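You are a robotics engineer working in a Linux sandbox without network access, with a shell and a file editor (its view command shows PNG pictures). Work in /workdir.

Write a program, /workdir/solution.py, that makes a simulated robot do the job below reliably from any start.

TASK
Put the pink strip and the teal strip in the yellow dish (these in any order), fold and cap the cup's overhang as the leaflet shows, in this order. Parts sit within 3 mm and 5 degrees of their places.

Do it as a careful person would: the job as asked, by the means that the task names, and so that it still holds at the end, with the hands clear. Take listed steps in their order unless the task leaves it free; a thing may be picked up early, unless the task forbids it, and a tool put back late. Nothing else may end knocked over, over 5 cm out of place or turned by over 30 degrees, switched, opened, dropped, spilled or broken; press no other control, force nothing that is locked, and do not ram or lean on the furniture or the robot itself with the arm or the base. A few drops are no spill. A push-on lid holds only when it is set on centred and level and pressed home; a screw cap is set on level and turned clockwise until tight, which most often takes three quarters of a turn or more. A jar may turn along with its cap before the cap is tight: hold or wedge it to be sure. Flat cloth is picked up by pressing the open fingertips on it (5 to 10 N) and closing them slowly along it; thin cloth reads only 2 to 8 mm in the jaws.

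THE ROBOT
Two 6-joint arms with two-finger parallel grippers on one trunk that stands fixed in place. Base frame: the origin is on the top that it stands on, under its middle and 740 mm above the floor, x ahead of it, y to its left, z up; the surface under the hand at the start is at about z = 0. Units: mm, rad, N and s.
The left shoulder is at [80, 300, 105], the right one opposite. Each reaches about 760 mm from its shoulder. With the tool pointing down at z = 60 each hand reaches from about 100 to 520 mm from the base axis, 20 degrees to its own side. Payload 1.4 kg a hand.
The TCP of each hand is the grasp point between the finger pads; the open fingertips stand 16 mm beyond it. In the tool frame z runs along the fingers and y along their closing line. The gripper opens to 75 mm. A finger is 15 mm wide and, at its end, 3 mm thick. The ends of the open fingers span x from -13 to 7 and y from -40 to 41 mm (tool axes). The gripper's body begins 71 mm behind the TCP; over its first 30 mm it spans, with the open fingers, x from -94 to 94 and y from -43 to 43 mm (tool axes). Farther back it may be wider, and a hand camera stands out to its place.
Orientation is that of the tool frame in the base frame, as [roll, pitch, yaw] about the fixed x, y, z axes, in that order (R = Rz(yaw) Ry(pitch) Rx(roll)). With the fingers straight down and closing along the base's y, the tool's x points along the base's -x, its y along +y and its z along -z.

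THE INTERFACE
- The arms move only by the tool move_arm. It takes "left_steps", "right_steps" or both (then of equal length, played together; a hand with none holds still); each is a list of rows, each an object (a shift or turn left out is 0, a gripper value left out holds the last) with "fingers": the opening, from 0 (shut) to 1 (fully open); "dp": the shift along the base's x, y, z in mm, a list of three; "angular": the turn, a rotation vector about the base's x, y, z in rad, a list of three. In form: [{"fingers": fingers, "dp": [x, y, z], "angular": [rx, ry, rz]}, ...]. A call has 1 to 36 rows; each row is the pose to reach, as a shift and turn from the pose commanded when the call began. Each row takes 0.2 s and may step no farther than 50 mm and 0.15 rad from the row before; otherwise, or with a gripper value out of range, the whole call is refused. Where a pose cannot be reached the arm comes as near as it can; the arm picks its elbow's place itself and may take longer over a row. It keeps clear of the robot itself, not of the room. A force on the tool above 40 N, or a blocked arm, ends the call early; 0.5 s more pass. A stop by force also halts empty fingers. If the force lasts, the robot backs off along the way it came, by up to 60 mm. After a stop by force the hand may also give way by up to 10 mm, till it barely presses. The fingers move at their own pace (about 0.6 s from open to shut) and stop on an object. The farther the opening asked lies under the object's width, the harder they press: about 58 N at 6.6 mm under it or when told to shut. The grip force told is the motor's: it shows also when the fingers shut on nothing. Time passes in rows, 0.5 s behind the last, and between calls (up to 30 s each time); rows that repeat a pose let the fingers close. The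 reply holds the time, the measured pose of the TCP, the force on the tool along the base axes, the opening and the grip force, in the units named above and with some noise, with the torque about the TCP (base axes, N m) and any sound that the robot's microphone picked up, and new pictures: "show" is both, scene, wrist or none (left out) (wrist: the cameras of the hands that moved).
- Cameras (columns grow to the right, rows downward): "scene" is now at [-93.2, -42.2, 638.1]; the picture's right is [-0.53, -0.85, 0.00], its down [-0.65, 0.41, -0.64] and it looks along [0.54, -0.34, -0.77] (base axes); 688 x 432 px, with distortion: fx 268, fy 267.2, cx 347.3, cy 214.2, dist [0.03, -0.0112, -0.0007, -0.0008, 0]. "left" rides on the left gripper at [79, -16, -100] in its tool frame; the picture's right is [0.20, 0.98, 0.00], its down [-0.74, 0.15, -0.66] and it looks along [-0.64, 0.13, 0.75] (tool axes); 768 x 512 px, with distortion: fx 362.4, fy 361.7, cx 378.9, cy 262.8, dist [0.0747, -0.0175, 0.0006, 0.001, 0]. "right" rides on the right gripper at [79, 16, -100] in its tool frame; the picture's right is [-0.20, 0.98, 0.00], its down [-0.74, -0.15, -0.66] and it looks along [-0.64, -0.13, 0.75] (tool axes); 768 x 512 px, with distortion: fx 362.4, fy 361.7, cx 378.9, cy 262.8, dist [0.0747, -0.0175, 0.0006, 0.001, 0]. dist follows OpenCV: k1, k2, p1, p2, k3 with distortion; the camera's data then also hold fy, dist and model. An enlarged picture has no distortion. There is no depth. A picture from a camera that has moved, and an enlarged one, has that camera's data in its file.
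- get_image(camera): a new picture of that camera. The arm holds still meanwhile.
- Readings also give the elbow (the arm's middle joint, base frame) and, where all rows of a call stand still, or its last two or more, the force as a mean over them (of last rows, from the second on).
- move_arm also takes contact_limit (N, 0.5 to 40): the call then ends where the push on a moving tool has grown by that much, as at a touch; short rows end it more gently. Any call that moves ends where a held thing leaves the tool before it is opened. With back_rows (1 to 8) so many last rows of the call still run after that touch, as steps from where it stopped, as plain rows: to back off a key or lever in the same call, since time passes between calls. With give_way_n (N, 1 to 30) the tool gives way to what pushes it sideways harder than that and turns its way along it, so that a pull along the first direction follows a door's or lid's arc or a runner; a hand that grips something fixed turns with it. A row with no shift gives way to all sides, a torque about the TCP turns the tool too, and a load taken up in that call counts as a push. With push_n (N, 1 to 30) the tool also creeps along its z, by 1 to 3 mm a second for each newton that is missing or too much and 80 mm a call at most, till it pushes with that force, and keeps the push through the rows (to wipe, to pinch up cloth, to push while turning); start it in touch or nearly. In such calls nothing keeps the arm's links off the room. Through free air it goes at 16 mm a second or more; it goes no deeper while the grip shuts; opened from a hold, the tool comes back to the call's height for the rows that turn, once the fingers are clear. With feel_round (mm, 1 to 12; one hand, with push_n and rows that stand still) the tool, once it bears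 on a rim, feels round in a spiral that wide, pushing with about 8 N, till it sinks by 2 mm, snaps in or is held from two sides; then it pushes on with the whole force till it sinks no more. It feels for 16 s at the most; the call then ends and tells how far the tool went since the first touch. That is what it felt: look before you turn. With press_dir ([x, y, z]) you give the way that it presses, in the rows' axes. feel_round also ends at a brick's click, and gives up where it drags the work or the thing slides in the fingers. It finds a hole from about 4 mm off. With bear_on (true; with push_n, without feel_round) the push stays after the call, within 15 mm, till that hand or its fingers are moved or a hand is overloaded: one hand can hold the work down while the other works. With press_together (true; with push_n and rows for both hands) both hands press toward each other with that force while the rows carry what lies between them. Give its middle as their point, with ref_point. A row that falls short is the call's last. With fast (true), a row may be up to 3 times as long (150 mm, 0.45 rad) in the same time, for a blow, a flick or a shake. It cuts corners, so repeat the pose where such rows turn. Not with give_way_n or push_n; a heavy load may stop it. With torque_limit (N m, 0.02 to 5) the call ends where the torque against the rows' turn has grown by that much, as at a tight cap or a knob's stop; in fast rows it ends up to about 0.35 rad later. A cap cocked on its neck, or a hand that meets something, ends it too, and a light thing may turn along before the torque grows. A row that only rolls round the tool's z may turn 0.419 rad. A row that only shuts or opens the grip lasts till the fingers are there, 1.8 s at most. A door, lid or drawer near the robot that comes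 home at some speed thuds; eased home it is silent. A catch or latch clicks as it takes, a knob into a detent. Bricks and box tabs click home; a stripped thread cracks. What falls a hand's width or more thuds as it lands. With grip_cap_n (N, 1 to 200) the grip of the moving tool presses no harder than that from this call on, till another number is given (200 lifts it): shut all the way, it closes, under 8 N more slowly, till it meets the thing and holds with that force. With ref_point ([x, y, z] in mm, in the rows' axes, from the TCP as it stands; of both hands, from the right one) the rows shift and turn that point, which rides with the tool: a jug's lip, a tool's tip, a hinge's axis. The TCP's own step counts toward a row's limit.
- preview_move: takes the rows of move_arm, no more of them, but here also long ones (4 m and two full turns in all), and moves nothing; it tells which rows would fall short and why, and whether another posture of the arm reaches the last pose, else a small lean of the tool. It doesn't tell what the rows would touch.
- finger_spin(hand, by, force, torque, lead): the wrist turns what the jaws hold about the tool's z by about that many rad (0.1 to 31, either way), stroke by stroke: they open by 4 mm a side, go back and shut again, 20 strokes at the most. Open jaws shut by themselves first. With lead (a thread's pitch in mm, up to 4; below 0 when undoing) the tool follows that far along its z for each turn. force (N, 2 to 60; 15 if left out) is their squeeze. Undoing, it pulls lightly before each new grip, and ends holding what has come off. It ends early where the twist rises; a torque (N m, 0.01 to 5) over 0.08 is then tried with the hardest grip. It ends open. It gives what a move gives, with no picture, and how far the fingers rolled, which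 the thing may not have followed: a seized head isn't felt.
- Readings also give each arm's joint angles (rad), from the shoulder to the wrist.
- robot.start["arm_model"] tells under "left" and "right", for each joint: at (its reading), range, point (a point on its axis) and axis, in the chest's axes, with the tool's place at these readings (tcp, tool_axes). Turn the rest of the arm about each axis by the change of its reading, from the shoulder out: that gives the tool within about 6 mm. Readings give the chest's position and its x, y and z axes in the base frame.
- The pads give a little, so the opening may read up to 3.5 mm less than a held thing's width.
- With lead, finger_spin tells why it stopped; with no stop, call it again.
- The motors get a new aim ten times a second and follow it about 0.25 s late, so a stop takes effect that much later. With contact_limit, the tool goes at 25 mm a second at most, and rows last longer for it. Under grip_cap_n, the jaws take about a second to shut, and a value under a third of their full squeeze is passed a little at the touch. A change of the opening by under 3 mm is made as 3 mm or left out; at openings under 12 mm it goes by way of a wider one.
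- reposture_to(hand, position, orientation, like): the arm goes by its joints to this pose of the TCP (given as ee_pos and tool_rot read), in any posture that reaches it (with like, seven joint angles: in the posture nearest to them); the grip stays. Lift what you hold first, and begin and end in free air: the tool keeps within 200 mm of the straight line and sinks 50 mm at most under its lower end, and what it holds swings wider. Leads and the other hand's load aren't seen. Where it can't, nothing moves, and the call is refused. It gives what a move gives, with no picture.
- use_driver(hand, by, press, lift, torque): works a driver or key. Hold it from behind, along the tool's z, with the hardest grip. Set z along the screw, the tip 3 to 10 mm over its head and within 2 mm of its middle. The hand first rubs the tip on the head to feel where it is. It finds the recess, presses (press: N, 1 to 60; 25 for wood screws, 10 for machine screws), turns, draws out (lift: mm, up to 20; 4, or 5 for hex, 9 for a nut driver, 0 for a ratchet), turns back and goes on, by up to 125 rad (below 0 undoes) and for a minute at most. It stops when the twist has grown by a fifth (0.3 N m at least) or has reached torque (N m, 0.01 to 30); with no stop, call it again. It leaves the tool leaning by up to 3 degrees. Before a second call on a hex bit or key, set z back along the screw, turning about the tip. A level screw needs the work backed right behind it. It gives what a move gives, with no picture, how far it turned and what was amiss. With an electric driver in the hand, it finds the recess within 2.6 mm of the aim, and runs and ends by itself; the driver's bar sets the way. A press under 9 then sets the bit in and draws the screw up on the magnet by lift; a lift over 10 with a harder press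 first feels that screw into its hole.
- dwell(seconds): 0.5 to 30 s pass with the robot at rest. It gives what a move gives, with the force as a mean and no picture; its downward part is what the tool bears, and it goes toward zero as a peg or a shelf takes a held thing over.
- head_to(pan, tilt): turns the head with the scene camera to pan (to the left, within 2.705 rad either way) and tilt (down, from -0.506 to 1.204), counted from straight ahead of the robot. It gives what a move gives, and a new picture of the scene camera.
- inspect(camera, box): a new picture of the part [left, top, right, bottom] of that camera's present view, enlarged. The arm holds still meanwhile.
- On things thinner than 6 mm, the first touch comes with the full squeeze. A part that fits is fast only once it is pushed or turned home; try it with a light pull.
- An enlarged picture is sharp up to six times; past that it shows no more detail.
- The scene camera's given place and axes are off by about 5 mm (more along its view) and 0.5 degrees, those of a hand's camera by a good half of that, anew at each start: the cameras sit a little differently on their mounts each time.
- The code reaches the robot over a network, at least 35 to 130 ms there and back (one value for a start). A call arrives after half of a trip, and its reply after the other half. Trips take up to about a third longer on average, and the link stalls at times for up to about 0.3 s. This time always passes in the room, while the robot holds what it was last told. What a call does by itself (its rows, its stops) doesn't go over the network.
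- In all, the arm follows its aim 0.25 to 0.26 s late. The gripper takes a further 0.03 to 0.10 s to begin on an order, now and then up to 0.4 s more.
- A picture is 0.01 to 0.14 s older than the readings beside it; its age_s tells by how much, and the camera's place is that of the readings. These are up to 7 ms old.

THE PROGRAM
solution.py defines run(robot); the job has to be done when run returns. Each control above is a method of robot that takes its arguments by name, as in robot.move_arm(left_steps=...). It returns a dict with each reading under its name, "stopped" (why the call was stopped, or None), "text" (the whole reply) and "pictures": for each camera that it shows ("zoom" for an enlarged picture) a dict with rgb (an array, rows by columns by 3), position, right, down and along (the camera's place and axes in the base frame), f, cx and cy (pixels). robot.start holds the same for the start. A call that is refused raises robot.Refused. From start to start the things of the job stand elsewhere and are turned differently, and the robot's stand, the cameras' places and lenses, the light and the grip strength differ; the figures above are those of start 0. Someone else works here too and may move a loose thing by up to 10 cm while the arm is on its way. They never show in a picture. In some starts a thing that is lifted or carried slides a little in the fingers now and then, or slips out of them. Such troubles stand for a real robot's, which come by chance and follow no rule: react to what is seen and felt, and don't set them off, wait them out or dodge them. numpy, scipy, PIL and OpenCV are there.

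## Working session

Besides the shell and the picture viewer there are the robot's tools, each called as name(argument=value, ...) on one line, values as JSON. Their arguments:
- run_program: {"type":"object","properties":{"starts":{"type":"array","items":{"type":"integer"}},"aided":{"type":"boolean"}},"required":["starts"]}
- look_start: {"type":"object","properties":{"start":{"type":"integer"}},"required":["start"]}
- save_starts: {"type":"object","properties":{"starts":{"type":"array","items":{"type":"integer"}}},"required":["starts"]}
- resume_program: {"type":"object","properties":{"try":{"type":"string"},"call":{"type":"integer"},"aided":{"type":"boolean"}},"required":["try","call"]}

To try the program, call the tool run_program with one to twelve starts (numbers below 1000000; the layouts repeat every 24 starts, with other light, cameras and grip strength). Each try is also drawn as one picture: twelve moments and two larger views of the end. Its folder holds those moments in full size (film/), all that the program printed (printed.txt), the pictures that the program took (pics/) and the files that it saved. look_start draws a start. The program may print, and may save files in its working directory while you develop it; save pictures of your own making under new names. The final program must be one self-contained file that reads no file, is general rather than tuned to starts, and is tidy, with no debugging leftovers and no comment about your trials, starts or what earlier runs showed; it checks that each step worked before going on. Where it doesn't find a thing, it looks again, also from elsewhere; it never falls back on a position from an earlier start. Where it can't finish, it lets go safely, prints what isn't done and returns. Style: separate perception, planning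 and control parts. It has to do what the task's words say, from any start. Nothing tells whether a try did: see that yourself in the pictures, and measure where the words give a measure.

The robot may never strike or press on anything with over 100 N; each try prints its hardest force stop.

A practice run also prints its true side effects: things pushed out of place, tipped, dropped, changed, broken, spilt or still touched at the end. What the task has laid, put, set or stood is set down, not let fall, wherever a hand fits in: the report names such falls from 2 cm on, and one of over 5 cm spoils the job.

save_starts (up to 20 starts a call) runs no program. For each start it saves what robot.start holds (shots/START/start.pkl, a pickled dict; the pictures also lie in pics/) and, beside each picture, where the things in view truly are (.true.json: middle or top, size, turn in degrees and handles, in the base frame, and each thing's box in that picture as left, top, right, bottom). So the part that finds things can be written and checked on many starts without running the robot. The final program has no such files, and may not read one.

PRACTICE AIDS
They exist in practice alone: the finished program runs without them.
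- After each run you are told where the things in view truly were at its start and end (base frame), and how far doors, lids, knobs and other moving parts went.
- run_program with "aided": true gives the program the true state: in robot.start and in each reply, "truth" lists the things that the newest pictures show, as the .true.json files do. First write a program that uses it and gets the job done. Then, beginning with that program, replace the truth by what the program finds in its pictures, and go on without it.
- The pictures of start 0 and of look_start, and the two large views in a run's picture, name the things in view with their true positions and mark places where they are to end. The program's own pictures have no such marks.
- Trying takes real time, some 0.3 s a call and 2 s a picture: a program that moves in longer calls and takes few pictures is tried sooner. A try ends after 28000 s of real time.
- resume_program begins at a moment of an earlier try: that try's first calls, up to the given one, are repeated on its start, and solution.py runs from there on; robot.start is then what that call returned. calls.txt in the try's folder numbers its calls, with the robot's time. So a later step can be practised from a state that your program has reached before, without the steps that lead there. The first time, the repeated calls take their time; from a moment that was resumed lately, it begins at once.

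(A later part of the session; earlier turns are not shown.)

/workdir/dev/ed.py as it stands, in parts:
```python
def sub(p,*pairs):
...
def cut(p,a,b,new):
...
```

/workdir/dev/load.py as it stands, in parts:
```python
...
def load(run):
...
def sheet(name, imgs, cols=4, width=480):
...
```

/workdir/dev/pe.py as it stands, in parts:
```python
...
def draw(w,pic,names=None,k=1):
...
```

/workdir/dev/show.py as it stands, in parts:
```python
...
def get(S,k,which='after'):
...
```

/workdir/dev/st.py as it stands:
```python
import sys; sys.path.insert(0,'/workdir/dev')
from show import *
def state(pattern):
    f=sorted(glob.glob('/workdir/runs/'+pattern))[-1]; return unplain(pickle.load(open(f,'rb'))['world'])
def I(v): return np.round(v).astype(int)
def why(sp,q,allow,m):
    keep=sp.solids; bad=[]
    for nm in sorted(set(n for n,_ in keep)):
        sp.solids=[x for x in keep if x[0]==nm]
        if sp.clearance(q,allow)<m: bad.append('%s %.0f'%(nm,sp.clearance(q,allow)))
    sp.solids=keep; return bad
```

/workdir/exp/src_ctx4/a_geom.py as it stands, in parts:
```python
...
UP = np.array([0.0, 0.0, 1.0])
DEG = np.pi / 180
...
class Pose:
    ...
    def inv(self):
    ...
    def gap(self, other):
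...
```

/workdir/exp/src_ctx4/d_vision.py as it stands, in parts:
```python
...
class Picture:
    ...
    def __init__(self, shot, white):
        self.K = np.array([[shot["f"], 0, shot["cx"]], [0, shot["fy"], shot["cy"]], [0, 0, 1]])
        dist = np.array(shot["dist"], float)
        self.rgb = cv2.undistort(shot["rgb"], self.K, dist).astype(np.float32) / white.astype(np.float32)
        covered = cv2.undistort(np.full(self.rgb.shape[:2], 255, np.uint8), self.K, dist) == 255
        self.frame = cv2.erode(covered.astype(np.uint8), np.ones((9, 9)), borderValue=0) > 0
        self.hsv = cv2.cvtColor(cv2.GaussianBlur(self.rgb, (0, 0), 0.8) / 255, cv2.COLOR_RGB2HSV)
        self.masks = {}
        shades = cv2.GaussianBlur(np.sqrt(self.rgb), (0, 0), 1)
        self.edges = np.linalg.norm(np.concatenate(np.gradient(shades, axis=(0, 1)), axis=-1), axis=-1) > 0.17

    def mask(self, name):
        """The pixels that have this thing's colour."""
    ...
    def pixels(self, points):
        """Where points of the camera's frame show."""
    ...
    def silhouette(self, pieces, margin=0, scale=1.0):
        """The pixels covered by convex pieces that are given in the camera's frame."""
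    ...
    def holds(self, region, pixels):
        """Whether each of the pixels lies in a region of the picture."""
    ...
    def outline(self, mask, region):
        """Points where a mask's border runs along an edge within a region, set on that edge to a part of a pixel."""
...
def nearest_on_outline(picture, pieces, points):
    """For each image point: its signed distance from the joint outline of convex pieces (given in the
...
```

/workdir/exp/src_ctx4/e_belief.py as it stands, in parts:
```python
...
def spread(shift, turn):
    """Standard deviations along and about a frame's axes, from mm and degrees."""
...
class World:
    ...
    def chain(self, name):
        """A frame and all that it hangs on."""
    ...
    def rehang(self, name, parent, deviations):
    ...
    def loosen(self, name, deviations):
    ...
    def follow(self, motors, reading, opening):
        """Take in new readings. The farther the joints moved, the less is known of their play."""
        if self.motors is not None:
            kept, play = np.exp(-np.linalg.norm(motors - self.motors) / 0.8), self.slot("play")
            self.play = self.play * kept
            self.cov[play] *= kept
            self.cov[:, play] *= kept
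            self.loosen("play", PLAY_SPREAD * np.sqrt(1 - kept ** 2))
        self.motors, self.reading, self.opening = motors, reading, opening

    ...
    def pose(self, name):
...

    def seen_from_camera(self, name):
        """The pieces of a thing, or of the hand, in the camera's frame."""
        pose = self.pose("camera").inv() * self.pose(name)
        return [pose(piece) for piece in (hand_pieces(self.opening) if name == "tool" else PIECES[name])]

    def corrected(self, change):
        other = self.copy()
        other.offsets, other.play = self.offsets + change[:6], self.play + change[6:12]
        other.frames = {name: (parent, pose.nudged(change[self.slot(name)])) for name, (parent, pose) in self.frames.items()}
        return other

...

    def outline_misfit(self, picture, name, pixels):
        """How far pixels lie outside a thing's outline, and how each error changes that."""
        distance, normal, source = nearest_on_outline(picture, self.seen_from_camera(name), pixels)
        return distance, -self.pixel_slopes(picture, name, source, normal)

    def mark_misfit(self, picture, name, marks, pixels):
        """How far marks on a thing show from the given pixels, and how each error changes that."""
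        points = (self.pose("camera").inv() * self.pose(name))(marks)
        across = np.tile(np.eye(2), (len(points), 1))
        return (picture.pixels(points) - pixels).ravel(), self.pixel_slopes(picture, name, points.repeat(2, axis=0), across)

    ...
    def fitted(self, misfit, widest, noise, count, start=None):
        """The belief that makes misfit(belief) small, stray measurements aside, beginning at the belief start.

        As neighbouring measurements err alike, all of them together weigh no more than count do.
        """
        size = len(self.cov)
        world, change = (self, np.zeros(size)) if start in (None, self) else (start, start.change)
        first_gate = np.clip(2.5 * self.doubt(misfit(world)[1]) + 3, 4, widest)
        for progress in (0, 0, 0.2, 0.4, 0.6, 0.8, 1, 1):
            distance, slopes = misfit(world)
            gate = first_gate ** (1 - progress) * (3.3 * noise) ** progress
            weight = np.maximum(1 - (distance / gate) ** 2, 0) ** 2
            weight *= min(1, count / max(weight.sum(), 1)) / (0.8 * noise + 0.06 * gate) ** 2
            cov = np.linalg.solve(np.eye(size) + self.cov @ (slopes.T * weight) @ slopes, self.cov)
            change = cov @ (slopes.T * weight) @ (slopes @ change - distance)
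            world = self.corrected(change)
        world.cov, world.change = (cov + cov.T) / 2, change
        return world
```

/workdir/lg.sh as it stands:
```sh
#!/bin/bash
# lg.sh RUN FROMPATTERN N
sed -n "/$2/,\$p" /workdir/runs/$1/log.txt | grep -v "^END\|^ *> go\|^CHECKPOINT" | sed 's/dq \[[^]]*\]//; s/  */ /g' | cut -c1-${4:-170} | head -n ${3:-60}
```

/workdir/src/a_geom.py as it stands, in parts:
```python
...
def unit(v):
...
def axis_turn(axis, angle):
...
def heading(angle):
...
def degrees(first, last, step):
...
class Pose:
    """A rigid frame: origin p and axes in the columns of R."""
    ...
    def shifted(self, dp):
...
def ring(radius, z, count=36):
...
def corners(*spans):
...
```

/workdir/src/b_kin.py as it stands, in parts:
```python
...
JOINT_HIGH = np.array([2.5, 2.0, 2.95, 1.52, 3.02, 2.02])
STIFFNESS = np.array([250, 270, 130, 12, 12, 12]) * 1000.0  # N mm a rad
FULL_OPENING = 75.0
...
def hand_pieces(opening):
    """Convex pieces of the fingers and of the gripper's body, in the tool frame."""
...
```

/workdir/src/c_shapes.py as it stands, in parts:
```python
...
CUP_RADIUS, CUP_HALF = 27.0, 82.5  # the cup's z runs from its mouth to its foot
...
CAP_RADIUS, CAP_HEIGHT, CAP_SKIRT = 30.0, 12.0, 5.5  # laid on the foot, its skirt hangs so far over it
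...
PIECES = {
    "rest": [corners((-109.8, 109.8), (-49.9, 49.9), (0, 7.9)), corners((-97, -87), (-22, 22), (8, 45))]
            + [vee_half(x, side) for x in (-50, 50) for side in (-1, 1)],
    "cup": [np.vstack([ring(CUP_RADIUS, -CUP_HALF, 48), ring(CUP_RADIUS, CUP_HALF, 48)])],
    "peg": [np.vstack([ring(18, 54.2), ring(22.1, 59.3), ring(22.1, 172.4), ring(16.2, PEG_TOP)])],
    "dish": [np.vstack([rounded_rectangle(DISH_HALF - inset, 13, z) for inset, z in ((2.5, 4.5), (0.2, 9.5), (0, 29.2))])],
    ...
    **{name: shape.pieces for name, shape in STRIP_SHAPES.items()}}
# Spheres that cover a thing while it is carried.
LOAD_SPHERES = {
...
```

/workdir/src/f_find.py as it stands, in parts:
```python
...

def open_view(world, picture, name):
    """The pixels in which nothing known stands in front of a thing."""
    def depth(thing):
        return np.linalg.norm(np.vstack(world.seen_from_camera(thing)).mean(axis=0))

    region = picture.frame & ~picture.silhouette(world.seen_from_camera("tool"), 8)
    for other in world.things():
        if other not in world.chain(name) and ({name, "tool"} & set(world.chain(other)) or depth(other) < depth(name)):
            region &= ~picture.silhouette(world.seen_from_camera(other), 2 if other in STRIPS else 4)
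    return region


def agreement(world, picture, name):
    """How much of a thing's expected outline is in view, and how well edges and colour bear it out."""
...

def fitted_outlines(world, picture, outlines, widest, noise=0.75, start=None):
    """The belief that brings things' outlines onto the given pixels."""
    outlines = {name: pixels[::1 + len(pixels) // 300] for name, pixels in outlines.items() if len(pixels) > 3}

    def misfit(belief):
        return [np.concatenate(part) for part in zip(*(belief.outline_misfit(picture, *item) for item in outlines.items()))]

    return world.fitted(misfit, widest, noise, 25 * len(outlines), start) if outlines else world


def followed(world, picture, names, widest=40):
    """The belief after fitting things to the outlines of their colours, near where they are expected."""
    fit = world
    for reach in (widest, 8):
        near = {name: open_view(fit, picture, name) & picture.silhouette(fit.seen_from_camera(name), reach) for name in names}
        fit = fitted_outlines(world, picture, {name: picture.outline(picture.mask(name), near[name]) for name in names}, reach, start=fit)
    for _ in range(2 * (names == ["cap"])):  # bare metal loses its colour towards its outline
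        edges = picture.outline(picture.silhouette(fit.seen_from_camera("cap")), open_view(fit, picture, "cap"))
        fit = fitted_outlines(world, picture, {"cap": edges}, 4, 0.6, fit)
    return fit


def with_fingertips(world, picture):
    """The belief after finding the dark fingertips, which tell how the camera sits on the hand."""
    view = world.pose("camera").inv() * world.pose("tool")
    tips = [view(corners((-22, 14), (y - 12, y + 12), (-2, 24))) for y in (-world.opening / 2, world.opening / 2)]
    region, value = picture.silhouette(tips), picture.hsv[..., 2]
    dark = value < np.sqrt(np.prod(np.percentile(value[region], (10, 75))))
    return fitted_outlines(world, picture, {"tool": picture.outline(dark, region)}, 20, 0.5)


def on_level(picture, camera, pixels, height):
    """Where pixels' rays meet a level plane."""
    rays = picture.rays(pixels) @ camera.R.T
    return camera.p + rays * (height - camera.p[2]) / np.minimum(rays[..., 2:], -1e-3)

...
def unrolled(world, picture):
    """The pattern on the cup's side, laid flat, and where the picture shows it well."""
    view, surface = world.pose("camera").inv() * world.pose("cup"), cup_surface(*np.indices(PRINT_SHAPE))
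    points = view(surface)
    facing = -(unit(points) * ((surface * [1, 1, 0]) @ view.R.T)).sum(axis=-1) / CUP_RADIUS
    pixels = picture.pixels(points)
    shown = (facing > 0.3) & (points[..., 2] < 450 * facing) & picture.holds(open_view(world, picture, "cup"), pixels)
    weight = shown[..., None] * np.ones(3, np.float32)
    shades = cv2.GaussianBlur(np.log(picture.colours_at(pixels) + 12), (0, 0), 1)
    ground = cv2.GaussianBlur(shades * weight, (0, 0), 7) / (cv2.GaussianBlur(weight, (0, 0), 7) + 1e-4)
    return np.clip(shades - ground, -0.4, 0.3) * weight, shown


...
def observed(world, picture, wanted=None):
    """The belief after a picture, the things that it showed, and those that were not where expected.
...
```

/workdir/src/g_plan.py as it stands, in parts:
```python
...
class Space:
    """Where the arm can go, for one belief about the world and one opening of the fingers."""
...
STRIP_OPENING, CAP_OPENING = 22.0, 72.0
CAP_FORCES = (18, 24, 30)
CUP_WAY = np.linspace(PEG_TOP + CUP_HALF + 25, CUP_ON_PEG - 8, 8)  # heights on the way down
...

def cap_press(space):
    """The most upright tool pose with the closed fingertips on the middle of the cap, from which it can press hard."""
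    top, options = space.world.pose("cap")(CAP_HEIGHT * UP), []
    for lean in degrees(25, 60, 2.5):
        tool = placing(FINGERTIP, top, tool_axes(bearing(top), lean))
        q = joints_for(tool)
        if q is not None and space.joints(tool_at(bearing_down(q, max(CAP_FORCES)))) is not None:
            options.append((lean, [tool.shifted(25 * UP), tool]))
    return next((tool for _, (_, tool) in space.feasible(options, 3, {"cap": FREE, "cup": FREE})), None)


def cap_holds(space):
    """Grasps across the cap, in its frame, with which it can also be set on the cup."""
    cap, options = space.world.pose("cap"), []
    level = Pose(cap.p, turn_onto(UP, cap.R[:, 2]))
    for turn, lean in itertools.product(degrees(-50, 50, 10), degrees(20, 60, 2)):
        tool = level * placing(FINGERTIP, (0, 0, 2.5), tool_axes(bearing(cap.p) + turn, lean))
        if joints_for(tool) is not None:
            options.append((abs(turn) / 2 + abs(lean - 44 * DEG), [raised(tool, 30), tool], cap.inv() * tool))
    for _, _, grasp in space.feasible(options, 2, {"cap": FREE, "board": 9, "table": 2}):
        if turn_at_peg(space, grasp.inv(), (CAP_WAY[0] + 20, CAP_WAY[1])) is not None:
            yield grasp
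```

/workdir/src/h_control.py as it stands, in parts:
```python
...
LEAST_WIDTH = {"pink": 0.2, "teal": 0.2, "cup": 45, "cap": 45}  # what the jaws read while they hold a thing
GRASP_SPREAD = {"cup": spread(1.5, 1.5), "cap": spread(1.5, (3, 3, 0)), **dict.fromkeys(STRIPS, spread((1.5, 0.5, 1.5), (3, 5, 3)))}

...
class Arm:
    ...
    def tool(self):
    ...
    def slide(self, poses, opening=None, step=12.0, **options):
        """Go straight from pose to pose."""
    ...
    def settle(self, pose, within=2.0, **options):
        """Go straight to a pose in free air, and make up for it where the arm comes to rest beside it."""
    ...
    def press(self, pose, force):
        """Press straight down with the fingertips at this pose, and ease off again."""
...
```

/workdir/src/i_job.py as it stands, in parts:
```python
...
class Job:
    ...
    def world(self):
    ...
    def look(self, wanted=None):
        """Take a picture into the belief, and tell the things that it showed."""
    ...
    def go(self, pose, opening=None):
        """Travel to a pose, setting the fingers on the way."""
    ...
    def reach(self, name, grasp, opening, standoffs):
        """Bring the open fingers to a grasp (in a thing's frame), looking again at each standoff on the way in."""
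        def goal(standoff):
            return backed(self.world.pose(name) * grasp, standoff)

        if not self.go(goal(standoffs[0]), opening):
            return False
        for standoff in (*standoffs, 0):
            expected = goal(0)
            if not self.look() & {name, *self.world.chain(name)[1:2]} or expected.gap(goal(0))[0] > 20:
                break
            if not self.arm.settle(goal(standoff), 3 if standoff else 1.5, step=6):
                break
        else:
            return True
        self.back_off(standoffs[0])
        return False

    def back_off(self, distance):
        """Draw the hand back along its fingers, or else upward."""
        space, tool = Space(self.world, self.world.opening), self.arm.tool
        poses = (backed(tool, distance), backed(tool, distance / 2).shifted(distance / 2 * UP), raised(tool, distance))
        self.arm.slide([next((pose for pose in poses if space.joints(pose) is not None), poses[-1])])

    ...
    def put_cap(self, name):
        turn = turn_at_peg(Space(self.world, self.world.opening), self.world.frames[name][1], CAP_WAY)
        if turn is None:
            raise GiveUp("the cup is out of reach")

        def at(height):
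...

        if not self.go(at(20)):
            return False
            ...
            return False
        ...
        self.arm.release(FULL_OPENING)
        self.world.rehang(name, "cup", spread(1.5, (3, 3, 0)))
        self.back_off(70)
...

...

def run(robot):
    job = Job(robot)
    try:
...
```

resume_program(try="023_start4", call=97, aided=true)

```text
start 4: the program ran to its end; ended at 276 s after 44 calls; force stops 0; side effects: none; picture: runs/025_start4/film.png
truly, at the start (base frame, mm): pink strip middle [262.0, -187.0, 84.0], turned 0.0 degrees; dish top [748.0, -136.0, 12.0], turned 5.0 degrees; teal strip middle [266.0, -155.0, 82.0], turned -167.0 degrees; purple cup peg middle [507.0, -92.0, 91.0], turned 6.0 degrees; slim cup middle [258.0, -174.0, 50.0], turned -84.0 degrees; gold foot cap middle [734.0, -290.0, 14.0], turned -45.0 degrees; fourth vinyl tab middle [344.0, -155.0, 73.0], turned to -4.0 degrees (shut 90.0, open 0.0); leaflet middle [447.0, 119.0, 133.0], turned -3.0 degrees; wooden cup rest middle [263.0, -174.0, 23.0], turned 6.0 degrees; small pine board middle [753.0, -182.0, 4.0], turned 5.0 degrees; yellow dish middle [748.0, -136.0, 23.0], turned 5.0 degrees
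truly, at the end (base frame, mm): pink strip middle [744.0, -147.0, 15.0], turned -35.0 degrees; dish top [748.0, -136.0, 12.0], turned 5.0 degrees; teal strip middle [716.0, -133.0, 26.0], turned 50.0 degrees; purple cup peg middle [507.0, -92.0, 91.0], turned 6.0 degrees; slim cup middle [508.0, -92.0, 113.0], turned -62.0 degrees; gold foot cap middle [734.0, -290.0, 14.0], turned -45.0 degrees; fifth vinyl tab middle [495.0, -107.0, 196.0], turned to 90.0 degrees (shut 90.0, open 0.0); fourth vinyl tab middle [487.0, -94.0, 196.0], turned to 90.0 degrees (shut 90.0, open 0.0); sixth vinyl tab middle [509.0, -112.0, 196.0], turned to 90.0 degrees (shut 90.0, open 0.0); third vinyl tab middle [492.0, -79.0, 196.0], turned to 90.0 degrees (shut 90.0, open 0.0); seventh vinyl tab middle [523.0, -105.0, 196.0], turned to 90.0 degrees (shut 90.0, open 0.0); second vinyl tab middle [506.0, -72.0, 196.0], turned to 90.0 degrees (shut 90.0, open 0.0); eighth vinyl tab middle [528.0, -90.0, 196.0], turned to 90.0 degrees (shut 90.0, open 0.0); first vinyl tab middle [520.0, -76.0, 196.0], turned to 90.0 degrees (shut 90.0, open 0.0); leaflet middle [447.0, 119.0, 133.0], turned -3.0 degrees; yellow dish middle [748.0, -136.0, 23.0], turned 5.0 degrees
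truly, parts that move: fourth vinyl tab turns from 90 (shut) to 0 (open) degrees: -4 at the start, -4 to 90 on the way, 90 at the end; fifth vinyl tab turns from 90 (shut) to 0 (open) degrees: 90 at the start, 90 to 90 on the way, 90 at the end; third vinyl tab turns from 90 (shut) to 0 (open) degrees: 90 at the start, 90 to 90 on the way, 90 at the end; sixth vinyl tab turns from 90 (shut) to 0 (open) degrees: 90 at the start, 90 to 90 on the way, 90 at the end; second vinyl tab turns from 90 (shut) to 0 (open) degrees: 90 at the start, 90 to 90 on the way, 90 at the end; seventh vinyl tab turns from 90 (shut) to 0 (open) degrees: 90 at the start, 90 to 90 on the way, 90 at the end; first vinyl tab turns from 90 (shut) to 0 (open) degrees: 90 at the start, 90 to 90 on the way, 90 at the end; eighth vinyl tab turns from 90 (shut) to 0 (open) degrees: 90 at the start, 90 to 90 on the way, 90 at the end
```

```bash
cd /workdir && grep "^K\|^q\|Error" runs/025_start4/log.txt | sed 's/  */ /g'; ./lg.sh 024_start4 "> take cap" 12
```

```text
q [25. 33. 45.3 66.7 90. -0. ]
K 0 cmd [0. 0. 0.] dq [ 0.1 -0.2 0.3] tau [-0.9 -1.5 -1.3] F 4.8 3.2 tip [-0.7 0.3 -0.1] peg [508.0, -92.0, 113.0] 0
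K 4 cmd [0.4 0.6 2. ] dq [-0.2 -0.8 -1.6] tau [-2.1 -0.8 0.3] F -3.5 3.6 tip [-0.6 -0.3 -0.4] peg [508.0, -92.0, 113.0] 0
K 8 cmd [0.8 1.2 4.1] dq [-1. -0.5 -4.4] tau [-5.8 -3.2 -0.2] F -4.2 11.2 tip [-0.5 -0.2 -0.4] peg [508.0, -92.0, 113.0] 0
K 12 cmd [1.2 1.8 6.1] dq [-1.1 -1.5 -5.7] tau [-8.9 -5.2 -0.6] F -5.0 17.7 tip [-0.6 -0.1 -0.4] peg [508.0, -92.0, 112.0] 0
K 16 cmd [1.6 2.4 8.1] dq [-1.8 -0.8 -9.1] tau [-11.1 -7.4 -1.8] F -2.1 23.1 tip [ 0.5 -0.3 -1.4] peg [508.0, -92.0, 112.0] 0
K 20 cmd [ 2. 2.9 10.2] dq [ -2. -2.1 -11. ] tau [-14.3 -8.4 -1. ] F -8.2 28.4 tip [ 0.6 -0.4 -1.5] peg [508.0, -92.0, 112.0] 0
K 12 cmd [1.2 1.8 6.1] dq [-1.2 -1.8 -6.5] tau [-10.4 -6. -0.6] F -6.3 20.5 tip [ 0.2 -0.2 -1. ] peg [508.0, -92.0, 112.0] 0
K 4 cmd [0.4 0.6 2. ] dq [-0.8 -1.3 -2.4] tau [-7.6 -4.2 -0.1] F -5.9 14.9 tip [1.6 1.6 6.6] peg [508.0, -92.0, 112.0] 0
K 0 cmd [0. 0. 0.] dq [-0.2 -1.2 0.1] tau [-3.8 -1.4 0.8] F -6.5 6.5 tip [1.4 1.7 7.2] peg [508.0, -92.0, 113.0] 0
q [25. 19.1 71.3 44.6 90. 0. ]
K 0 cmd [0. 0. 0.] dq [ 0.2 -0.5 0.6] tau [-0.3 -1.1 -0.9] F 3.8 1.7 tip [ 0.2 -2. -0.2] peg [508.0, -92.0, 113.0] 0
K 4 cmd [0.4 0.7 2.8] dq [-0.4 -0.3 -3.2] tau [-4. -3.6 -1.5] F 1.3 9.0 tip [ 0.3 -2. -0.4] peg [508.0, -92.0, 113.0] 0
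K 8 cmd [0.8 1.4 5.6] dq [-1. -0.7 -6.2] tau [-5.9 -4. -0.9] F -3.9 11.6 tip [ 0.6 -1.9 -0.5] peg [508.0, -92.0, 113.0] 0
K 12 cmd [1.2 2.1 8.4] dq [-0.9 -1.6 -8.4] tau [-9.3 -6.4 -1.5] F -5.2 18.6 tip [ 0.7 -1.9 -0.7] peg [508.0, -92.0, 112.0] 0
K 16 cmd [ 1.6 2.8 11.2] dq [ -1.3 -1.5 -13.3] tau [-10.6 -8.8 -3.2] F 0.6 22.4 tip [ 5.2 -0.7 -1.1] peg [508.0, -92.0, 112.0] 0
K 20 cmd [ 2. 3.5 14. ] dq [ -1.9 -1.6 -18.3] tau [-12.7 -9.9 -3.5] F -2.1 25.6 tip [10.8 0.6 -0.9] peg [507.0, -92.0, 112.0] 0
K 12 cmd [1.2 2.1 8.4] dq [ -1.3 -1.3 -12.6] tau [-9.4 -7.4 -2.6] F -1.3 19.0 tip [11.8 0.6 -0.2] peg [507.0, -92.0, 112.0] 0
K 4 cmd [0.4 0.7 2.8] dq [-0.3 -0.8 -5.6] tau [-3.4 -2.7 -0.9] F -0.7 6.9 tip [ 7.7 0. -0.2] peg [508.0, -92.0, 113.0] 0
K 0 cmd [0. 0. 0.] dq [ 0.2 -0.2 -0.8] tau [0.4 0.8 0.6] F -2.2 -1.5 tip [ 3. -0.3 -0.2] peg [508.0, -92.0, 113.0] 0
 > take cap 72.0 25
 > reach cap 72.0
 #100 t230 r23 p [ 695.3 -289.4 51.8] w 72.0/0 F [-2. 0. -0.] off [-1.2 0.8 -0.9] 
 pic 1 #101 dish(9.8,1.5)[2. 3.] cap(6.5,1.6)[ 4. 3. -1.] 
 #102 t231 r2 p [ 691.4 -288.2 51.4] w 72.0/0 F [ 5. -0. -1.] off [-0.3 -0.4 -1.4] 
 pic 2 #103 dish(1.8,0.4)[2. 2.] cap(2.3,0.5)[ 4. 2. -1.] 
 #104 t233 r5 p [ 710. -289.9 40.9] w 72.0/0 F [-5. 0. 0.] off [-0.2 -0.3 1.2] 
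 pic 3 #105 dish(7.0,1.1)[2. 1.] cap(5.3,1.2)[ 4. 1. -1.] 
 #106 t235 r4 p [ 721. -287.9 28. ] w 72.0/0 F [-6. -0. -1.] off [ 0.1 -0.1 1. ] 
 #107 t237 r4 p [ 721.5 -287.9 28.1] w 57.6/23 F [4. 0. 1.] off [ 0.6 -0.1 1.1] 
 #108 t239 r6 p [ 725.5 -287.5 64.6] w 57.6/23 F [-9. 0. -1.] off [ 0. 0.4 -1.9] 
 pic 4 #109 cap(1.8,0.4)[ 1. -2. -2.] 
```

```bash
cd /workdir && cat > /tmp/t7.py <<'EOF'
from st import *
rows=[]
for run in ['022_start0']+[f'023_start{n}' for n in (1,2,4,5,6,7)]:
    S=load(run)
    for k in range(min(len(S),40)):
        if 'after' not in S[k]: continue
        w,pic=get(S,k)
        if 'cap' not in w.frames: continue
        sh,ag=agreement(w,pic,'cap')
        if sh<0.7 or ag<0.9: continue
        view=w.pose('camera').inv()*w.pose('cap'); eye=view.inv().p; d=np.linalg.norm(eye)
        if d>420: continue
        m=pic.mask('cap'); top=pic.silhouette([view(ring(22,12))]); a0=np.arctan2(eye[1],eye[0]); an=degrees(-90,90,2)
        pts=np.array([29.85*heading(a0+a)+5*UP for a in an]); on=pic.holds(m,pic.pixels(view(pts))); inc=np.arccos((unit(eye-pts)*unit(pts*[1,1,0])).sum(1))/DEG
        rows.append((np.arcsin((eye[2]-12)/d)/DEG,d,m[top].mean()*100,np.median(pic.hsv[...,1][top])*100,*( (inc[on][0],inc[on][-1],an[on][0]/DEG,an[on][-1]/DEG) if on.any() else (0,)*4),int(run[-1]),k))
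R=np.array(sorted(rows)); print(I(R[::max(1,len(R)//36)]))
EOF
PYTHONPATH=$PYTHONPATH:dev python3 /tmp/t7.py
```

```text
[[  3 141   0  22 102  68 -90  56   4  39]
 [  9 159   0  39  77  63 -66  52   4  38]
 [ 11 171   0  47  62  68 -52  58   4  36]
 [ 12 177   0  47  72  62 -62  52   4  37]
 [ 21 146   1  57  69  69 -54  54   0  17]
 [ 21 146   2  59  69  69 -54  54   0  16]
 [ 21 146  16  62  69  69 -54  54   0  15]
 [ 21 145  22  62  69  69 -54  54   0  14]
 [ 21 145  43  64  67  69 -52  54   0  13]
 [ 21 145  40  64  67  67 -52  52   0  12]
 [ 21 145  44  64  67  67 -52  52   0  11]
 [ 21 146  45  65  67  67 -52  52   0   6]
 [ 21 145  40  64  67  67 -52  52   0  10]
 [ 21 146  44  65  67  67 -52  52   0   9]
 [ 21 146  53  65  67  69 -52  54   0   8]
 [ 21 146  44  64  67  67 -52  52   0   7]
 [ 21 146  29  63 102  69 -90  54   0   5]
 [ 21 160  37  64 101  62 -90  48   7  39]
 [ 24 267 100  72  82  73 -74  64   6  18]
 [ 24 156  90  69 101  65 -90  50   5  39]
 [ 25 162  95  69 101  65 -90  50   0   4]
 [ 25 180  98  69 100  66 -90  52   7  38]
 [ 25 180  98  68 100  64 -90  50   7  37]
 [ 25 184 100  70  67  99 -54  90   0  18]
 [ 26 265 100  73  79  73 -70  64   2  24]
 [ 27 179 100  73 100  67 -90  52   0   2]
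 [ 27 181 100  73  99  65 -90  50   0   3]
 [ 27 176 100  72 100  65 -90  50   5  38]
 [ 28 177 100  73 100  64 -90  48   5  37]
 [ 33 413 100  74  93  63 -88  52   7   0]
 [ 36 370 100  77  95  65 -90  52   5   0]
 [ 38 342 100  79  75  63 -64  48   2   0]
 [ 45 248 100  78  97  65 -90  40   4  35]
 [ 46 374 100  78  95  65 -90  44   7   4]
 [ 54 246 100  79  97  97 -90  90   5  36]
 [ 54 249 100  77  97  77 -90  48   0   1]
 [ 55 254 100  77  97  89 -90 -74   7  36]
 [ 56 372 100  79  95  68 -90  30   5   3]]
```

```bash
cd /workdir && python3 - <<'EOF'
import sys; sys.path.insert(0,'dev')
from ed import *
sub('src/b_kin.py',('[250, 270, 130, 12, 12, 12]','[370, 370, 190, 10, 10, 10]'))
sub('src/e_belief.py',
('''    def seen_from_camera(self, name):
        """The pieces of a thing, or of the hand, in the camera's frame."""
        pose = self.pose("camera").inv() * self.pose(name)
        return [pose(piece) for piece in (hand_pieces(self.opening) if name == "tool" else PIECES[name])]
''','''    def view_of(self, name):
        return self.pose("camera").inv() * self.pose(name)

    def seen_from_camera(self, name, pieces=None):
        """The pieces of a thing, or of the hand, in the camera's frame."""
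        view = self.view_of(name)
        return [view(piece) for piece in pieces or (hand_pieces(self.opening) if name == "tool" else PIECES[name])]
'''),
('''    def outline_misfit(self, picture, name, pixels):''','''    def outline_misfit(self, picture, name, pixels, pieces=None):'''),
('nearest_on_outline(picture, self.seen_from_camera(name), pixels)','nearest_on_outline(picture, self.seen_from_camera(name, pieces), pixels)'),
('(self.pose("camera").inv() * self.pose(name))(marks)','self.view_of(name)(marks)'))
sub('src/f_find.py',
('world.pose("camera").inv() * world.pose("cup")','world.view_of("cup")'),('world.pose("camera").inv() * world.pose("tool")','world.view_of("tool")'),
('def fitted_outlines(world, picture, outlines, widest, noise=0.75, start=None):','def fitted_outlines(world, picture, outlines, widest, noise=0.75, start=None, pieces=None):'),
('belief.outline_misfit(picture, *item)','belief.outline_misfit(picture, *item, pieces)'),
('''    fit = world
    for reach in (widest, 8):
        near =''','''    if names == ["cap"]:
        return cap_followed(world, picture, widest)
    fit = world
    for reach in (widest, 8):
        near ='''),
('''    for _ in range(2 * (names == ["cap"])):  # bare metal loses its colour towards its outline
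        edges''','''    return fit


def cap_followed(world, picture, widest):
    """The same for the cap. Bare metal loses its colour where it is seen at a graze: at its sides, and often on its top."""
    fit = world
    for reach in (widest, 8):
        eye = fit.view_of("cap").inv().p
        facing = Pose(R=axis_turn(2, np.arctan2(eye[1], eye[0])))
        wall = [facing(piece) for piece in CAP_WALL] if unit(eye - CAP_HEIGHT * UP)[2] < 0.34 else None
        middle = facing(corners((-CAP_RADIUS, CAP_RADIUS), (-20, 20), (0, CAP_HEIGHT)))
        near = picture.silhouette(fit.seen_from_camera("cap", wall), reach) & open_view(fit, picture, "cap")
        near &= picture.silhouette(fit.seen_from_camera("cap", [middle + [0, 0, 30], middle, middle - [0, 0, 30]]), 0) | (wall is None)
        fit = fitted_outlines(world, picture, {"cap": picture.outline(picture.mask("cap"), near)}, reach, start=fit, pieces=wall)
    for _ in range(2):
        edges'''))
sub('src/f_find.py',
('''        middle = facing(corners((-CAP_RADIUS, CAP_RADIUS), (-20, 20), (0, CAP_HEIGHT)))
        near = picture.silhouette(fit.seen_from_camera("cap", wall), reach) & open_view(fit, picture, "cap")
        near &= picture.silhouette(fit.seen_from_camera("cap", [middle + [0, 0, 30], middle, middle - [0, 0, 30]]), 0) | (wall is None)
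''','''        middle = facing(corners((0, 25), (-21, 21), (-45, 55)))
        near = picture.silhouette(fit.seen_from_camera("cap", wall), reach) & open_view(fit, picture, "cap")
        near &= picture.silhouette(fit.seen_from_camera("cap", [middle])) if wall else True
'''))
sub('src/c_shapes.py',('# Spheres that cover a thing','''CAP_WALL = [np.vstack([np.roll(ring(29.85, z), -k, axis=0)[:3] for z in (0, 11)]) for k in range(-8, 7)]  # its half towards x
# Spheres that cover a thing'''))
sub('src/g_plan.py',('(0, 0, 2.5), tool_axes','(0, 0, 1.5), tool_axes'),('CAP_FORCES = (18, 24, 30)','CAP_FORCES = (17, 22, 28)'))
cut('src/i_job.py','        if not self.go(goal(standoffs[0]), opening):','    def back_off','''        if not self.go(goal(standoffs[0]), opening):
            return False
        for standoff in (*standoffs, 0, 0, 0):
            expected = goal(0)
            if not self.look() & {name, *self.world.chain(name)[1:2]} or expected.gap(goal(0))[0] > 20:
                break
            if self.arm.tool.gap(goal(0))[0] < 2.2:
                return True
            if not self.arm.settle(goal(standoff), 3 if standoff else 1.5, step=6):
                break
        else:
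            return True
        self.back_off(standoffs[0])
        return False

''')
cut('src/i_job.py','        self.world.rehang(name, "cup"','def run(robot)','''        self.world.rehang(name, "cup", spread((3, 3, 2), (6, 6, 0)))
        self.back_off(50)
        return self.press_cap()

    def press_cap(self):
        """Press the cap home with the closed fingertips, if it lies centred and level. False unless it snaps."""
        self.arm.sounds = []
        for force in CAP_FORCES:
            pose = cap_press(Space(self.world, 0))
            if pose is None or not self.go(pose.shifted(25 * UP), 0):
                break
            if not ({"cap", "cup"} <= self.look() and cap_seated(self.world)):
                break
            pose = cap_press(Space(self.world, 0)) or pose
            self.arm.slide([pose.shifted(8 * UP), pose], step=4)
            self.arm.press(pose, force)
            self.arm.slide([pose.shifted(25 * UP)])
            if "snap" in self.arm.sounds:
                self.look()
                return True
        return False


''')
sub('src/g_plan.py',('def cap_press(space):','''def cap_seated(world):
    """Whether the cap lies over the cup's foot, centred and level."""
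    cap = world.pose("cup").inv() * world.pose("cap")
    return np.linalg.norm(cap.p[:2]) < 3 and cap.p[2] < CUP_HALF - 2.5 and cap.R[2, 2] > np.cos(6 * DEG)


def cap_press(space):'''))
EOF
cat > /tmp/t8.py <<'EOF'
from st import *
ims=[]
for run,ks in (('024_start4',(4,5,7,8)),('023_start4',(38,40,44,52,58)),('022_start0',(4,6,18))):
    S=load(run)
    for k in ks:
        w,pic=get(S,k,'before')
        if run[2]=='4' and k in (7,8):
            w=get(S,7,'before')[0]; b=get(S,k,'before')[0]; w.follow(b.motors,b.reading,b.opening); w.loosen('cap',spread((2.6,2.6,1.3),(5,5,0)))
        w,seen,missed=observed(w,pic); T=S[k]['truth']
        print(run,k,seen,missed,np.subtract(T['gold foot cap']['centre'],T['slim cup']['centre']),T['gold foot cap']['tilt'],'belief',w.pose('cap')((0,0,6))-w.pose('cup').p, I(np.arccos(w.pose('cap').R[2,2])/DEG))
        px=pic.pixels(np.vstack(w.seen_from_camera('cap'))); c=(px.min(0)+px.max(0))/2; r=max((px.max(0)-px.min(0))*[.65,1.0]); pic.rgb=255*(pic.rgb/255)**.7; im=draw(w,pic,['cap'],3)
        M=np.array([[400/(3*r),0,400-c[0]*400/r],[0,400/(3*r),260-c[1]*400/r]]); im=cv2.warpAffine(im,M,(800,520),flags=cv2.INTER_AREA); cv2.putText(im,str(k),(8,30),0,1,(255,255,0),2); ims.append(im)
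sheet('s.png',ims,4,380)
EOF
PYTHONPATH=$PYTHONPATH:dev python3 /tmp/t8.py
```

```text
024_start4 4 set() {'cap'} [ 235. -194.  -61.] 3 belief [ 229.9 -198.4  -63.2] 3
024_start4 5 {'cap', 'dish', 'cup'} set() [  1.   3. 104.] 1 belief [ -2.2  -0.2 104.4] 1
024_start4 7 {'cap', 'dish', 'cup'} set() [ 5.  3. 86.] 12 belief [ 6.4  4.4 86. ] 10
024_start4 8 {'dish', 'cup'} {'cap'} [ 5.  3. 86.] 12 belief [ 3.3  1.  85.8] 1
023_start4 38 {'cap', 'dish'} set() [ 226. -198.  -99.] 0 belief [ 225.9 -198.8 -100.4] 0
023_start4 40 {'cap', 'dish', 'cup'} set() [  2.  -2. 111.] 0 belief [  1.7  -2.3 111.6] 0
023_start4 44 {'cap', 'dish', 'cup'} set() [ 1.  0. 83.] 0 belief [ 1.8 -0.1 82. ] 0
023_start4 52 {'cap', 'dish', 'cup'} set() [  0.   0. 113.] 4 belief [ -8.6  -4.  113.8] 0
023_start4 58 {'dish', 'cup'} {'cap'} [ 11.   5. 112.] 16 belief [  0.6  -1.9 111.3] 0
022_start0 4 {'cap', 'dish'} set() [ 180. -186.  -99.] 0 belief [ 179.1 -189.2 -101.4] 0
022_start0 6 {'cap', 'dish', 'cup'} set() [ -2.   0. 116.] 1 belief [  0.2  -0.8 114.7] 1
022_start0 18 {'cap', 'dish', 'cup'} set() [ 0.  0. 82.] 0 belief [ 0.5 -0.  82.1] 1
```

View /workdir/view/s.png

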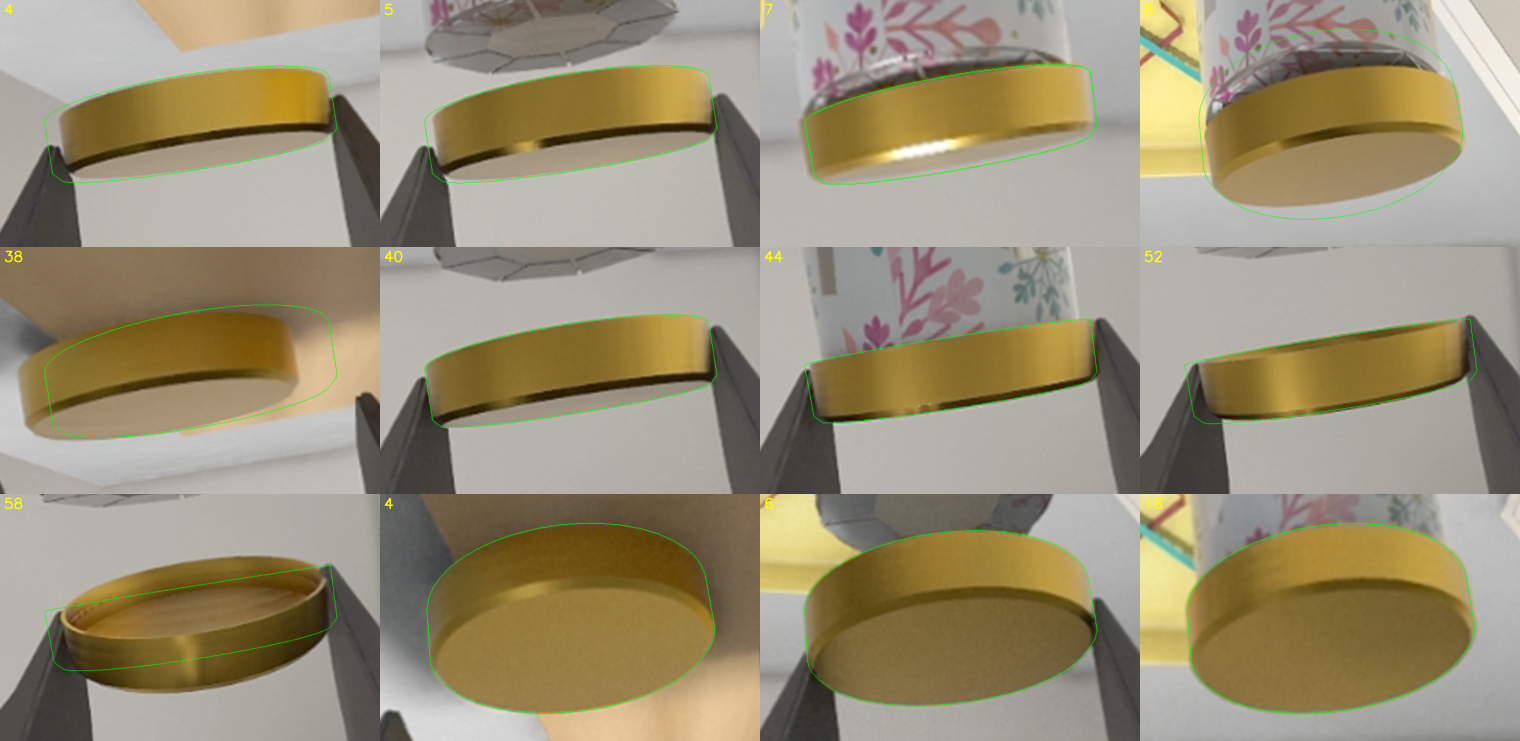

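```bash
cd /workdir && python3 - <<'EOF'
import sys; sys.path.insert(0,'dev')
from ed import *
sub('src/e_belief.py',('''    def seen_from_camera(self, name, pieces=None):''','''    def seen_from_camera(self, name):'''),('for piece in pieces or (hand','for piece in (hand'),
('name, pixels, pieces=None):','name, pixels):'),('self.seen_from_camera(name, pieces)','self.seen_from_camera(name)'),
('''        other.offsets, other.play = self.offsets''','''        other.change = change
        other.offsets, other.play = self.offsets'''),
('world.cov, world.change = (cov + cov.T) / 2, change','world.cov = (cov + cov.T) / 2'))
cut('src/c_shapes.py','CAP_WALL =','# Spheres that cover','')
sub('src/f_find.py',(', start=None, pieces=None):',', start=None):'),('*item, pieces)','*item)'),('return cap_followed(world, picture, widest)','return cap_followed(world, picture)'),
('def open_view(world, picture, name):','def open_view(world, picture, name, margin=8):'),('world.seen_from_camera("tool"), 8)','world.seen_from_camera("tool"), margin)'))
sub('src/d_vision.py',('''        self.edges = np.linalg.norm(np.concatenate(np.gradient(shades, axis=(0, 1)), axis=-1), axis=-1) > 0.17
''','''        self.contrast = np.linalg.norm(np.concatenate(np.gradient(shades, axis=(0, 1)), axis=-1), axis=-1)
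        self.edges = self.contrast > 0.17
'''))
cut('src/f_find.py','def cap_followed','def with_fingertips','''def cap_scores(picture, view, shifts, gold, edges):
    """How well the cap, shifted along and tipped about its axes, lays its rims on edges and its wall on its colour."""
    eye = view.inv().p
    ahead, side = np.arctan2(eye[1], eye[0]), np.arccos(CAP_RADIUS / max(np.hypot(*eye[:2]), CAP_RADIUS))
    near, front, ends, far = (np.array([heading(ahead + angle) for angle in angles]) for angles in (
        np.linspace(-side, side, 15), np.linspace(-0.8, 0.8, 9), (-side, side), np.linspace(side, 2 * np.pi - side, 15)))
    turns = Rotation.from_rotvec(np.c_[shifts[:, 3:], np.zeros(len(shifts))]).as_matrix()

    def mean_of(image, directions, radius, *heights):
        points = np.vstack([radius * directions + height * UP for height in heights])
        pixels = picture.pixels(view(points @ turns.transpose(0, 2, 1) + shifts[:, None, :3]))
        return map_coordinates(image, [pixels[..., 1], pixels[..., 0]], order=1).mean(axis=1)

    steepness = turns[:, :, 2] @ unit(eye - CAP_HEIGHT * UP)  # bare metal loses its colour where it is seen at a graze
    rims = mean_of(edges, near, 29.85, 0, 11.2) * 1.5 + mean_of(edges, ends, 29.85, 1, 4, 7, 10) + mean_of(edges, far, 28.6, CAP_HEIGHT)
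    inside = mean_of(gold, front, 29.85, 2, 5, 8) + np.clip((steepness - 0.37) * 10, -1, 1) * mean_of(gold, far, 18, CAP_HEIGHT) / 2
    outside = mean_of(gold, near, 32, -2) + mean_of(gold, ends, 32.5, 3, 8) + mean_of(gold, far, 32, CAP_HEIGHT + 2)
    return rims + inside - outside / 2


def cap_followed(world, picture):
    """The belief after trying the cap in many likely poses, and then fitting it to the edges round the best."""
    pose, region = world.pose("cap"), open_view(world, picture, "cap", 2)
    slopes = world.slopes("cap", pose([[0, 0, 0]] * 3 + [[0, 1, 0], [-1, 0, 0]]), pose.R.T[[0, 1, 2, 2, 2]])
    slopes[3:] -= slopes[2]
    firmness = np.linalg.inv(slopes @ world.cov @ slopes.T + 1e-6 * np.eye(5))
    shift, cov = np.zeros(5), 2.5 * np.linalg.inv(firmness + np.diag(spread(8, 10)[:5] ** -2))
    gold, edges = (picture.mask("cap") - 0.5) * region, (np.tanh(picture.contrast / 0.35) - 0.2) * region
    random = np.random.default_rng(0)
    for blur in (4, 3, 2.2, 1.6, 1.2, 0.9, 0.7, 0.7):
        shifts = random.multivariate_normal(shift, cov, 1200)
        scores = cap_scores(picture, world.view_of("cap"), shifts, *(cv2.GaussianBlur(image, (0, 0), blur) for image in (gold, edges)))
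        best = shifts[np.argsort(0.01 * ((shifts @ firmness) * shifts).sum(axis=1) - scores)[:60]]
        shift, cov = best.mean(axis=0), 1.8 * np.cov(best.T)
    fit = world.corrected(world.cov @ slopes.T @ firmness @ shift)
    for _ in range(2):
        outline = picture.outline(picture.silhouette(fit.seen_from_camera("cap")), open_view(fit, picture, "cap", 3))
        fit = fitted_outlines(world, picture, {"cap": outline}, 4, 0.6, fit)
    return fit


''')
EOF
sed -i 's/        w,seen,missed=observed(w,pic); T/        import time; t0=time.time(); followed(w,pic,["cap"]); t0=time.time()-t0; w,seen,missed=observed(w,pic); T/; s/print(run,k,seen/print("%.2f"%t0,run,k,seen/' /tmp/t8.py; PYTHONPATH=$PYTHONPATH:dev python3 /tmp/t8.py
```

```text
0.28 024_start4 4 {'cap'} set() [ 235. -194.  -61.] 3 belief [ 233.7 -196.5  -63.6] 3
0.37 024_start4 5 {'cap', 'dish', 'cup'} set() [  1.   3. 104.] 1 belief [ -2.1  -0.3 104.4] 1
0.25 024_start4 7 {'cap', 'dish', 'cup'} set() [ 5.  3. 86.] 12 belief [ 7.   3.4 85.3] 12
0.21 024_start4 8 {'cap', 'dish', 'cup'} set() [ 5.  3. 86.] 12 belief [ 5.1  2.5 86.3] 11
0.20 023_start4 38 {'cap', 'dish'} set() [ 226. -198.  -99.] 0 belief [ 225.7 -199.2 -100.6] 0
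0.22 023_start4 40 {'cap', 'dish', 'cup'} set() [  2.  -2. 111.] 0 belief [  5.6  -2.  109.1] 4
0.33 023_start4 44 {'cap', 'dish', 'cup'} set() [ 1.  0. 83.] 0 belief [ 3.4 -0.7 83.6] 4
0.32 023_start4 52 {'cap', 'dish', 'cup'} set() [  0.   0. 113.] 4 belief [  1.6  -2.6 116.4] 6
0.32 023_start4 58 {'cup', 'dish'} {'cap'} [ 11.   5. 112.] 16 belief [  0.6  -1.9 111.3] 0
0.31 022_start0 4 {'cap', 'dish'} set() [ 180. -186.  -99.] 0 belief [ 179.  -189.2 -101.4] 0
0.33 022_start0 6 {'cap', 'dish', 'cup'} set() [ -2.   0. 116.] 1 belief [  0.2  -0.8 114.7] 1
0.32 022_start0 18 {'cap', 'dish', 'cup'} set() [ 0.  0. 82.] 0 belief [ 0.5 -0.  82.1] 1
```

View /workdir/view/s.png

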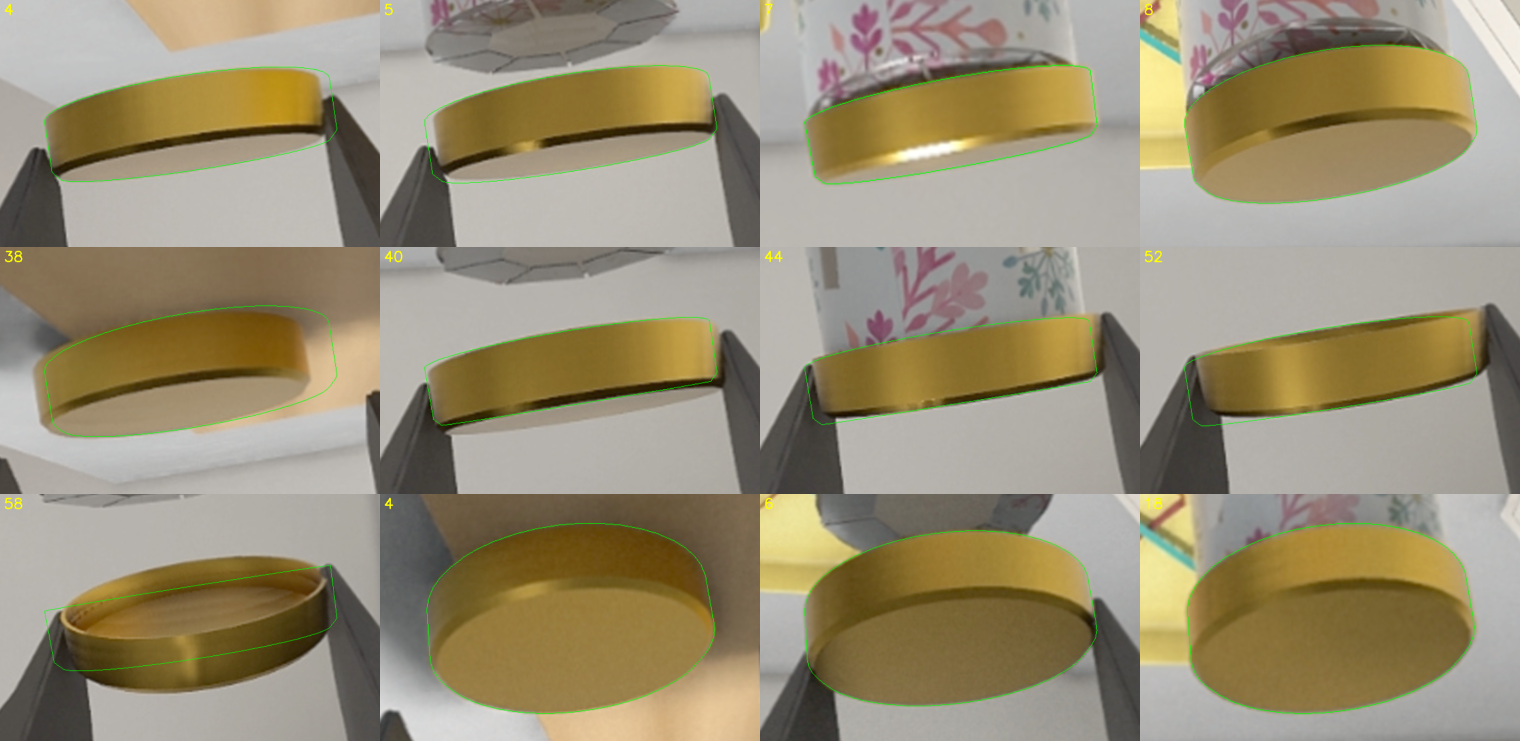

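```bash
cd /workdir && python3 - <<'EOF'
import sys; sys.path.insert(0,'dev')
from ed import *
sub('src/e_belief.py',('np.exp(-np.linalg.norm(motors - self.motors) / 0.8)','np.exp(-np.sqrt(np.linalg.norm(motors - self.motors) / 0.8))'))
sub('src/h_control.py',('"cap": spread(1.5, (3, 3, 0))','"cap": spread((0.5, 0.5, 1), (1.5, 1.5, 0))'))
sub('src/f_find.py',('mean_of(edges, near, 29.85, 0, 11.2) * 1.5','mean_of(edges, near, 29.85, 0, 0, 10.5) * 1.5 + mean_of(edges, near, 28.4, CAP_HEIGHT) / 2'))
EOF
cat dev/replay.py; ls runs | tr '\n' ' ' | cut -c1-900
```

```text
import sys; sys.path.insert(0,'/workdir/dev')
from pe import *
import time
def err(w,T):
    o=''
    for n in ('rest','peg','dish','cap'):
        if n in w.frames and NAMES[n] in T:
            p=w.pose(n); t=T[NAMES[n]]; o+=' %s %s'%(n,(p.p[:2]-t['centre'][:2]).round())
            if n in('rest','dish'): o+='%+.0f'%((np.arctan2(p.R[1,0],p.R[0,0])/DEG-t['yaw']+90)%180-90)
            if n=='cap': o+=' z%+.1f t%.0f/%d'%(p((0,0,6))[2]-t['centre'][2],np.arccos(p.R[2,2])/DEG,t['tilt'])
    return o
def replay(run,verbose=True):
    S=load(run); w=world0(S[0]); white=white_of(S[0]['shot'],w.pose('camera')); out=[]
    for k,s in enumerate(S):
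        feed(w,s); pic=Picture(s['shot'],white); t=time.time()
        if k<2: w=with_fingertips(w,pic)
        w0=w; w,seen,missed=observed(w,pic)
        if verbose is True or verbose and (missed or k==len(S)-1 or set(w.things())-set(w0.things())): print(k,'%.1fs'%(time.time()-t),' '.join(sorted(seen)),'MISSED %s'%missed if missed else '','|',err(w,S[-1]['truth']),'| dq',w.error(w.motors)/DEG)
        out.append((w.copy(),pic,seen,missed))
    return S,out
if __name__=='__main__':
    S,out=replay(sys.argv[1],True if len(sys.argv)<3 else 2)
    sheet('s.png',[draw(w,p) for w,p,_,_ in out])
003_start12 003_start22 003_start3 003_start6 004_start12 005_start12 005_start7 006_start12 006_start7 007_start12 008_start12 009_start12 010_start12 011_start12 012_start12 013_start12 014_start12 015_start25 015_start27 015_start29 015_start32 015_start41 015_start42 015_start45 015_start47 016_start0 017_start0 018_start0 019_start0 020_start0 021_start0 022_start0 023_start1 023_start2 023_start4 023_start5 023_start6 023_start7 024_start4 025_start4 
```

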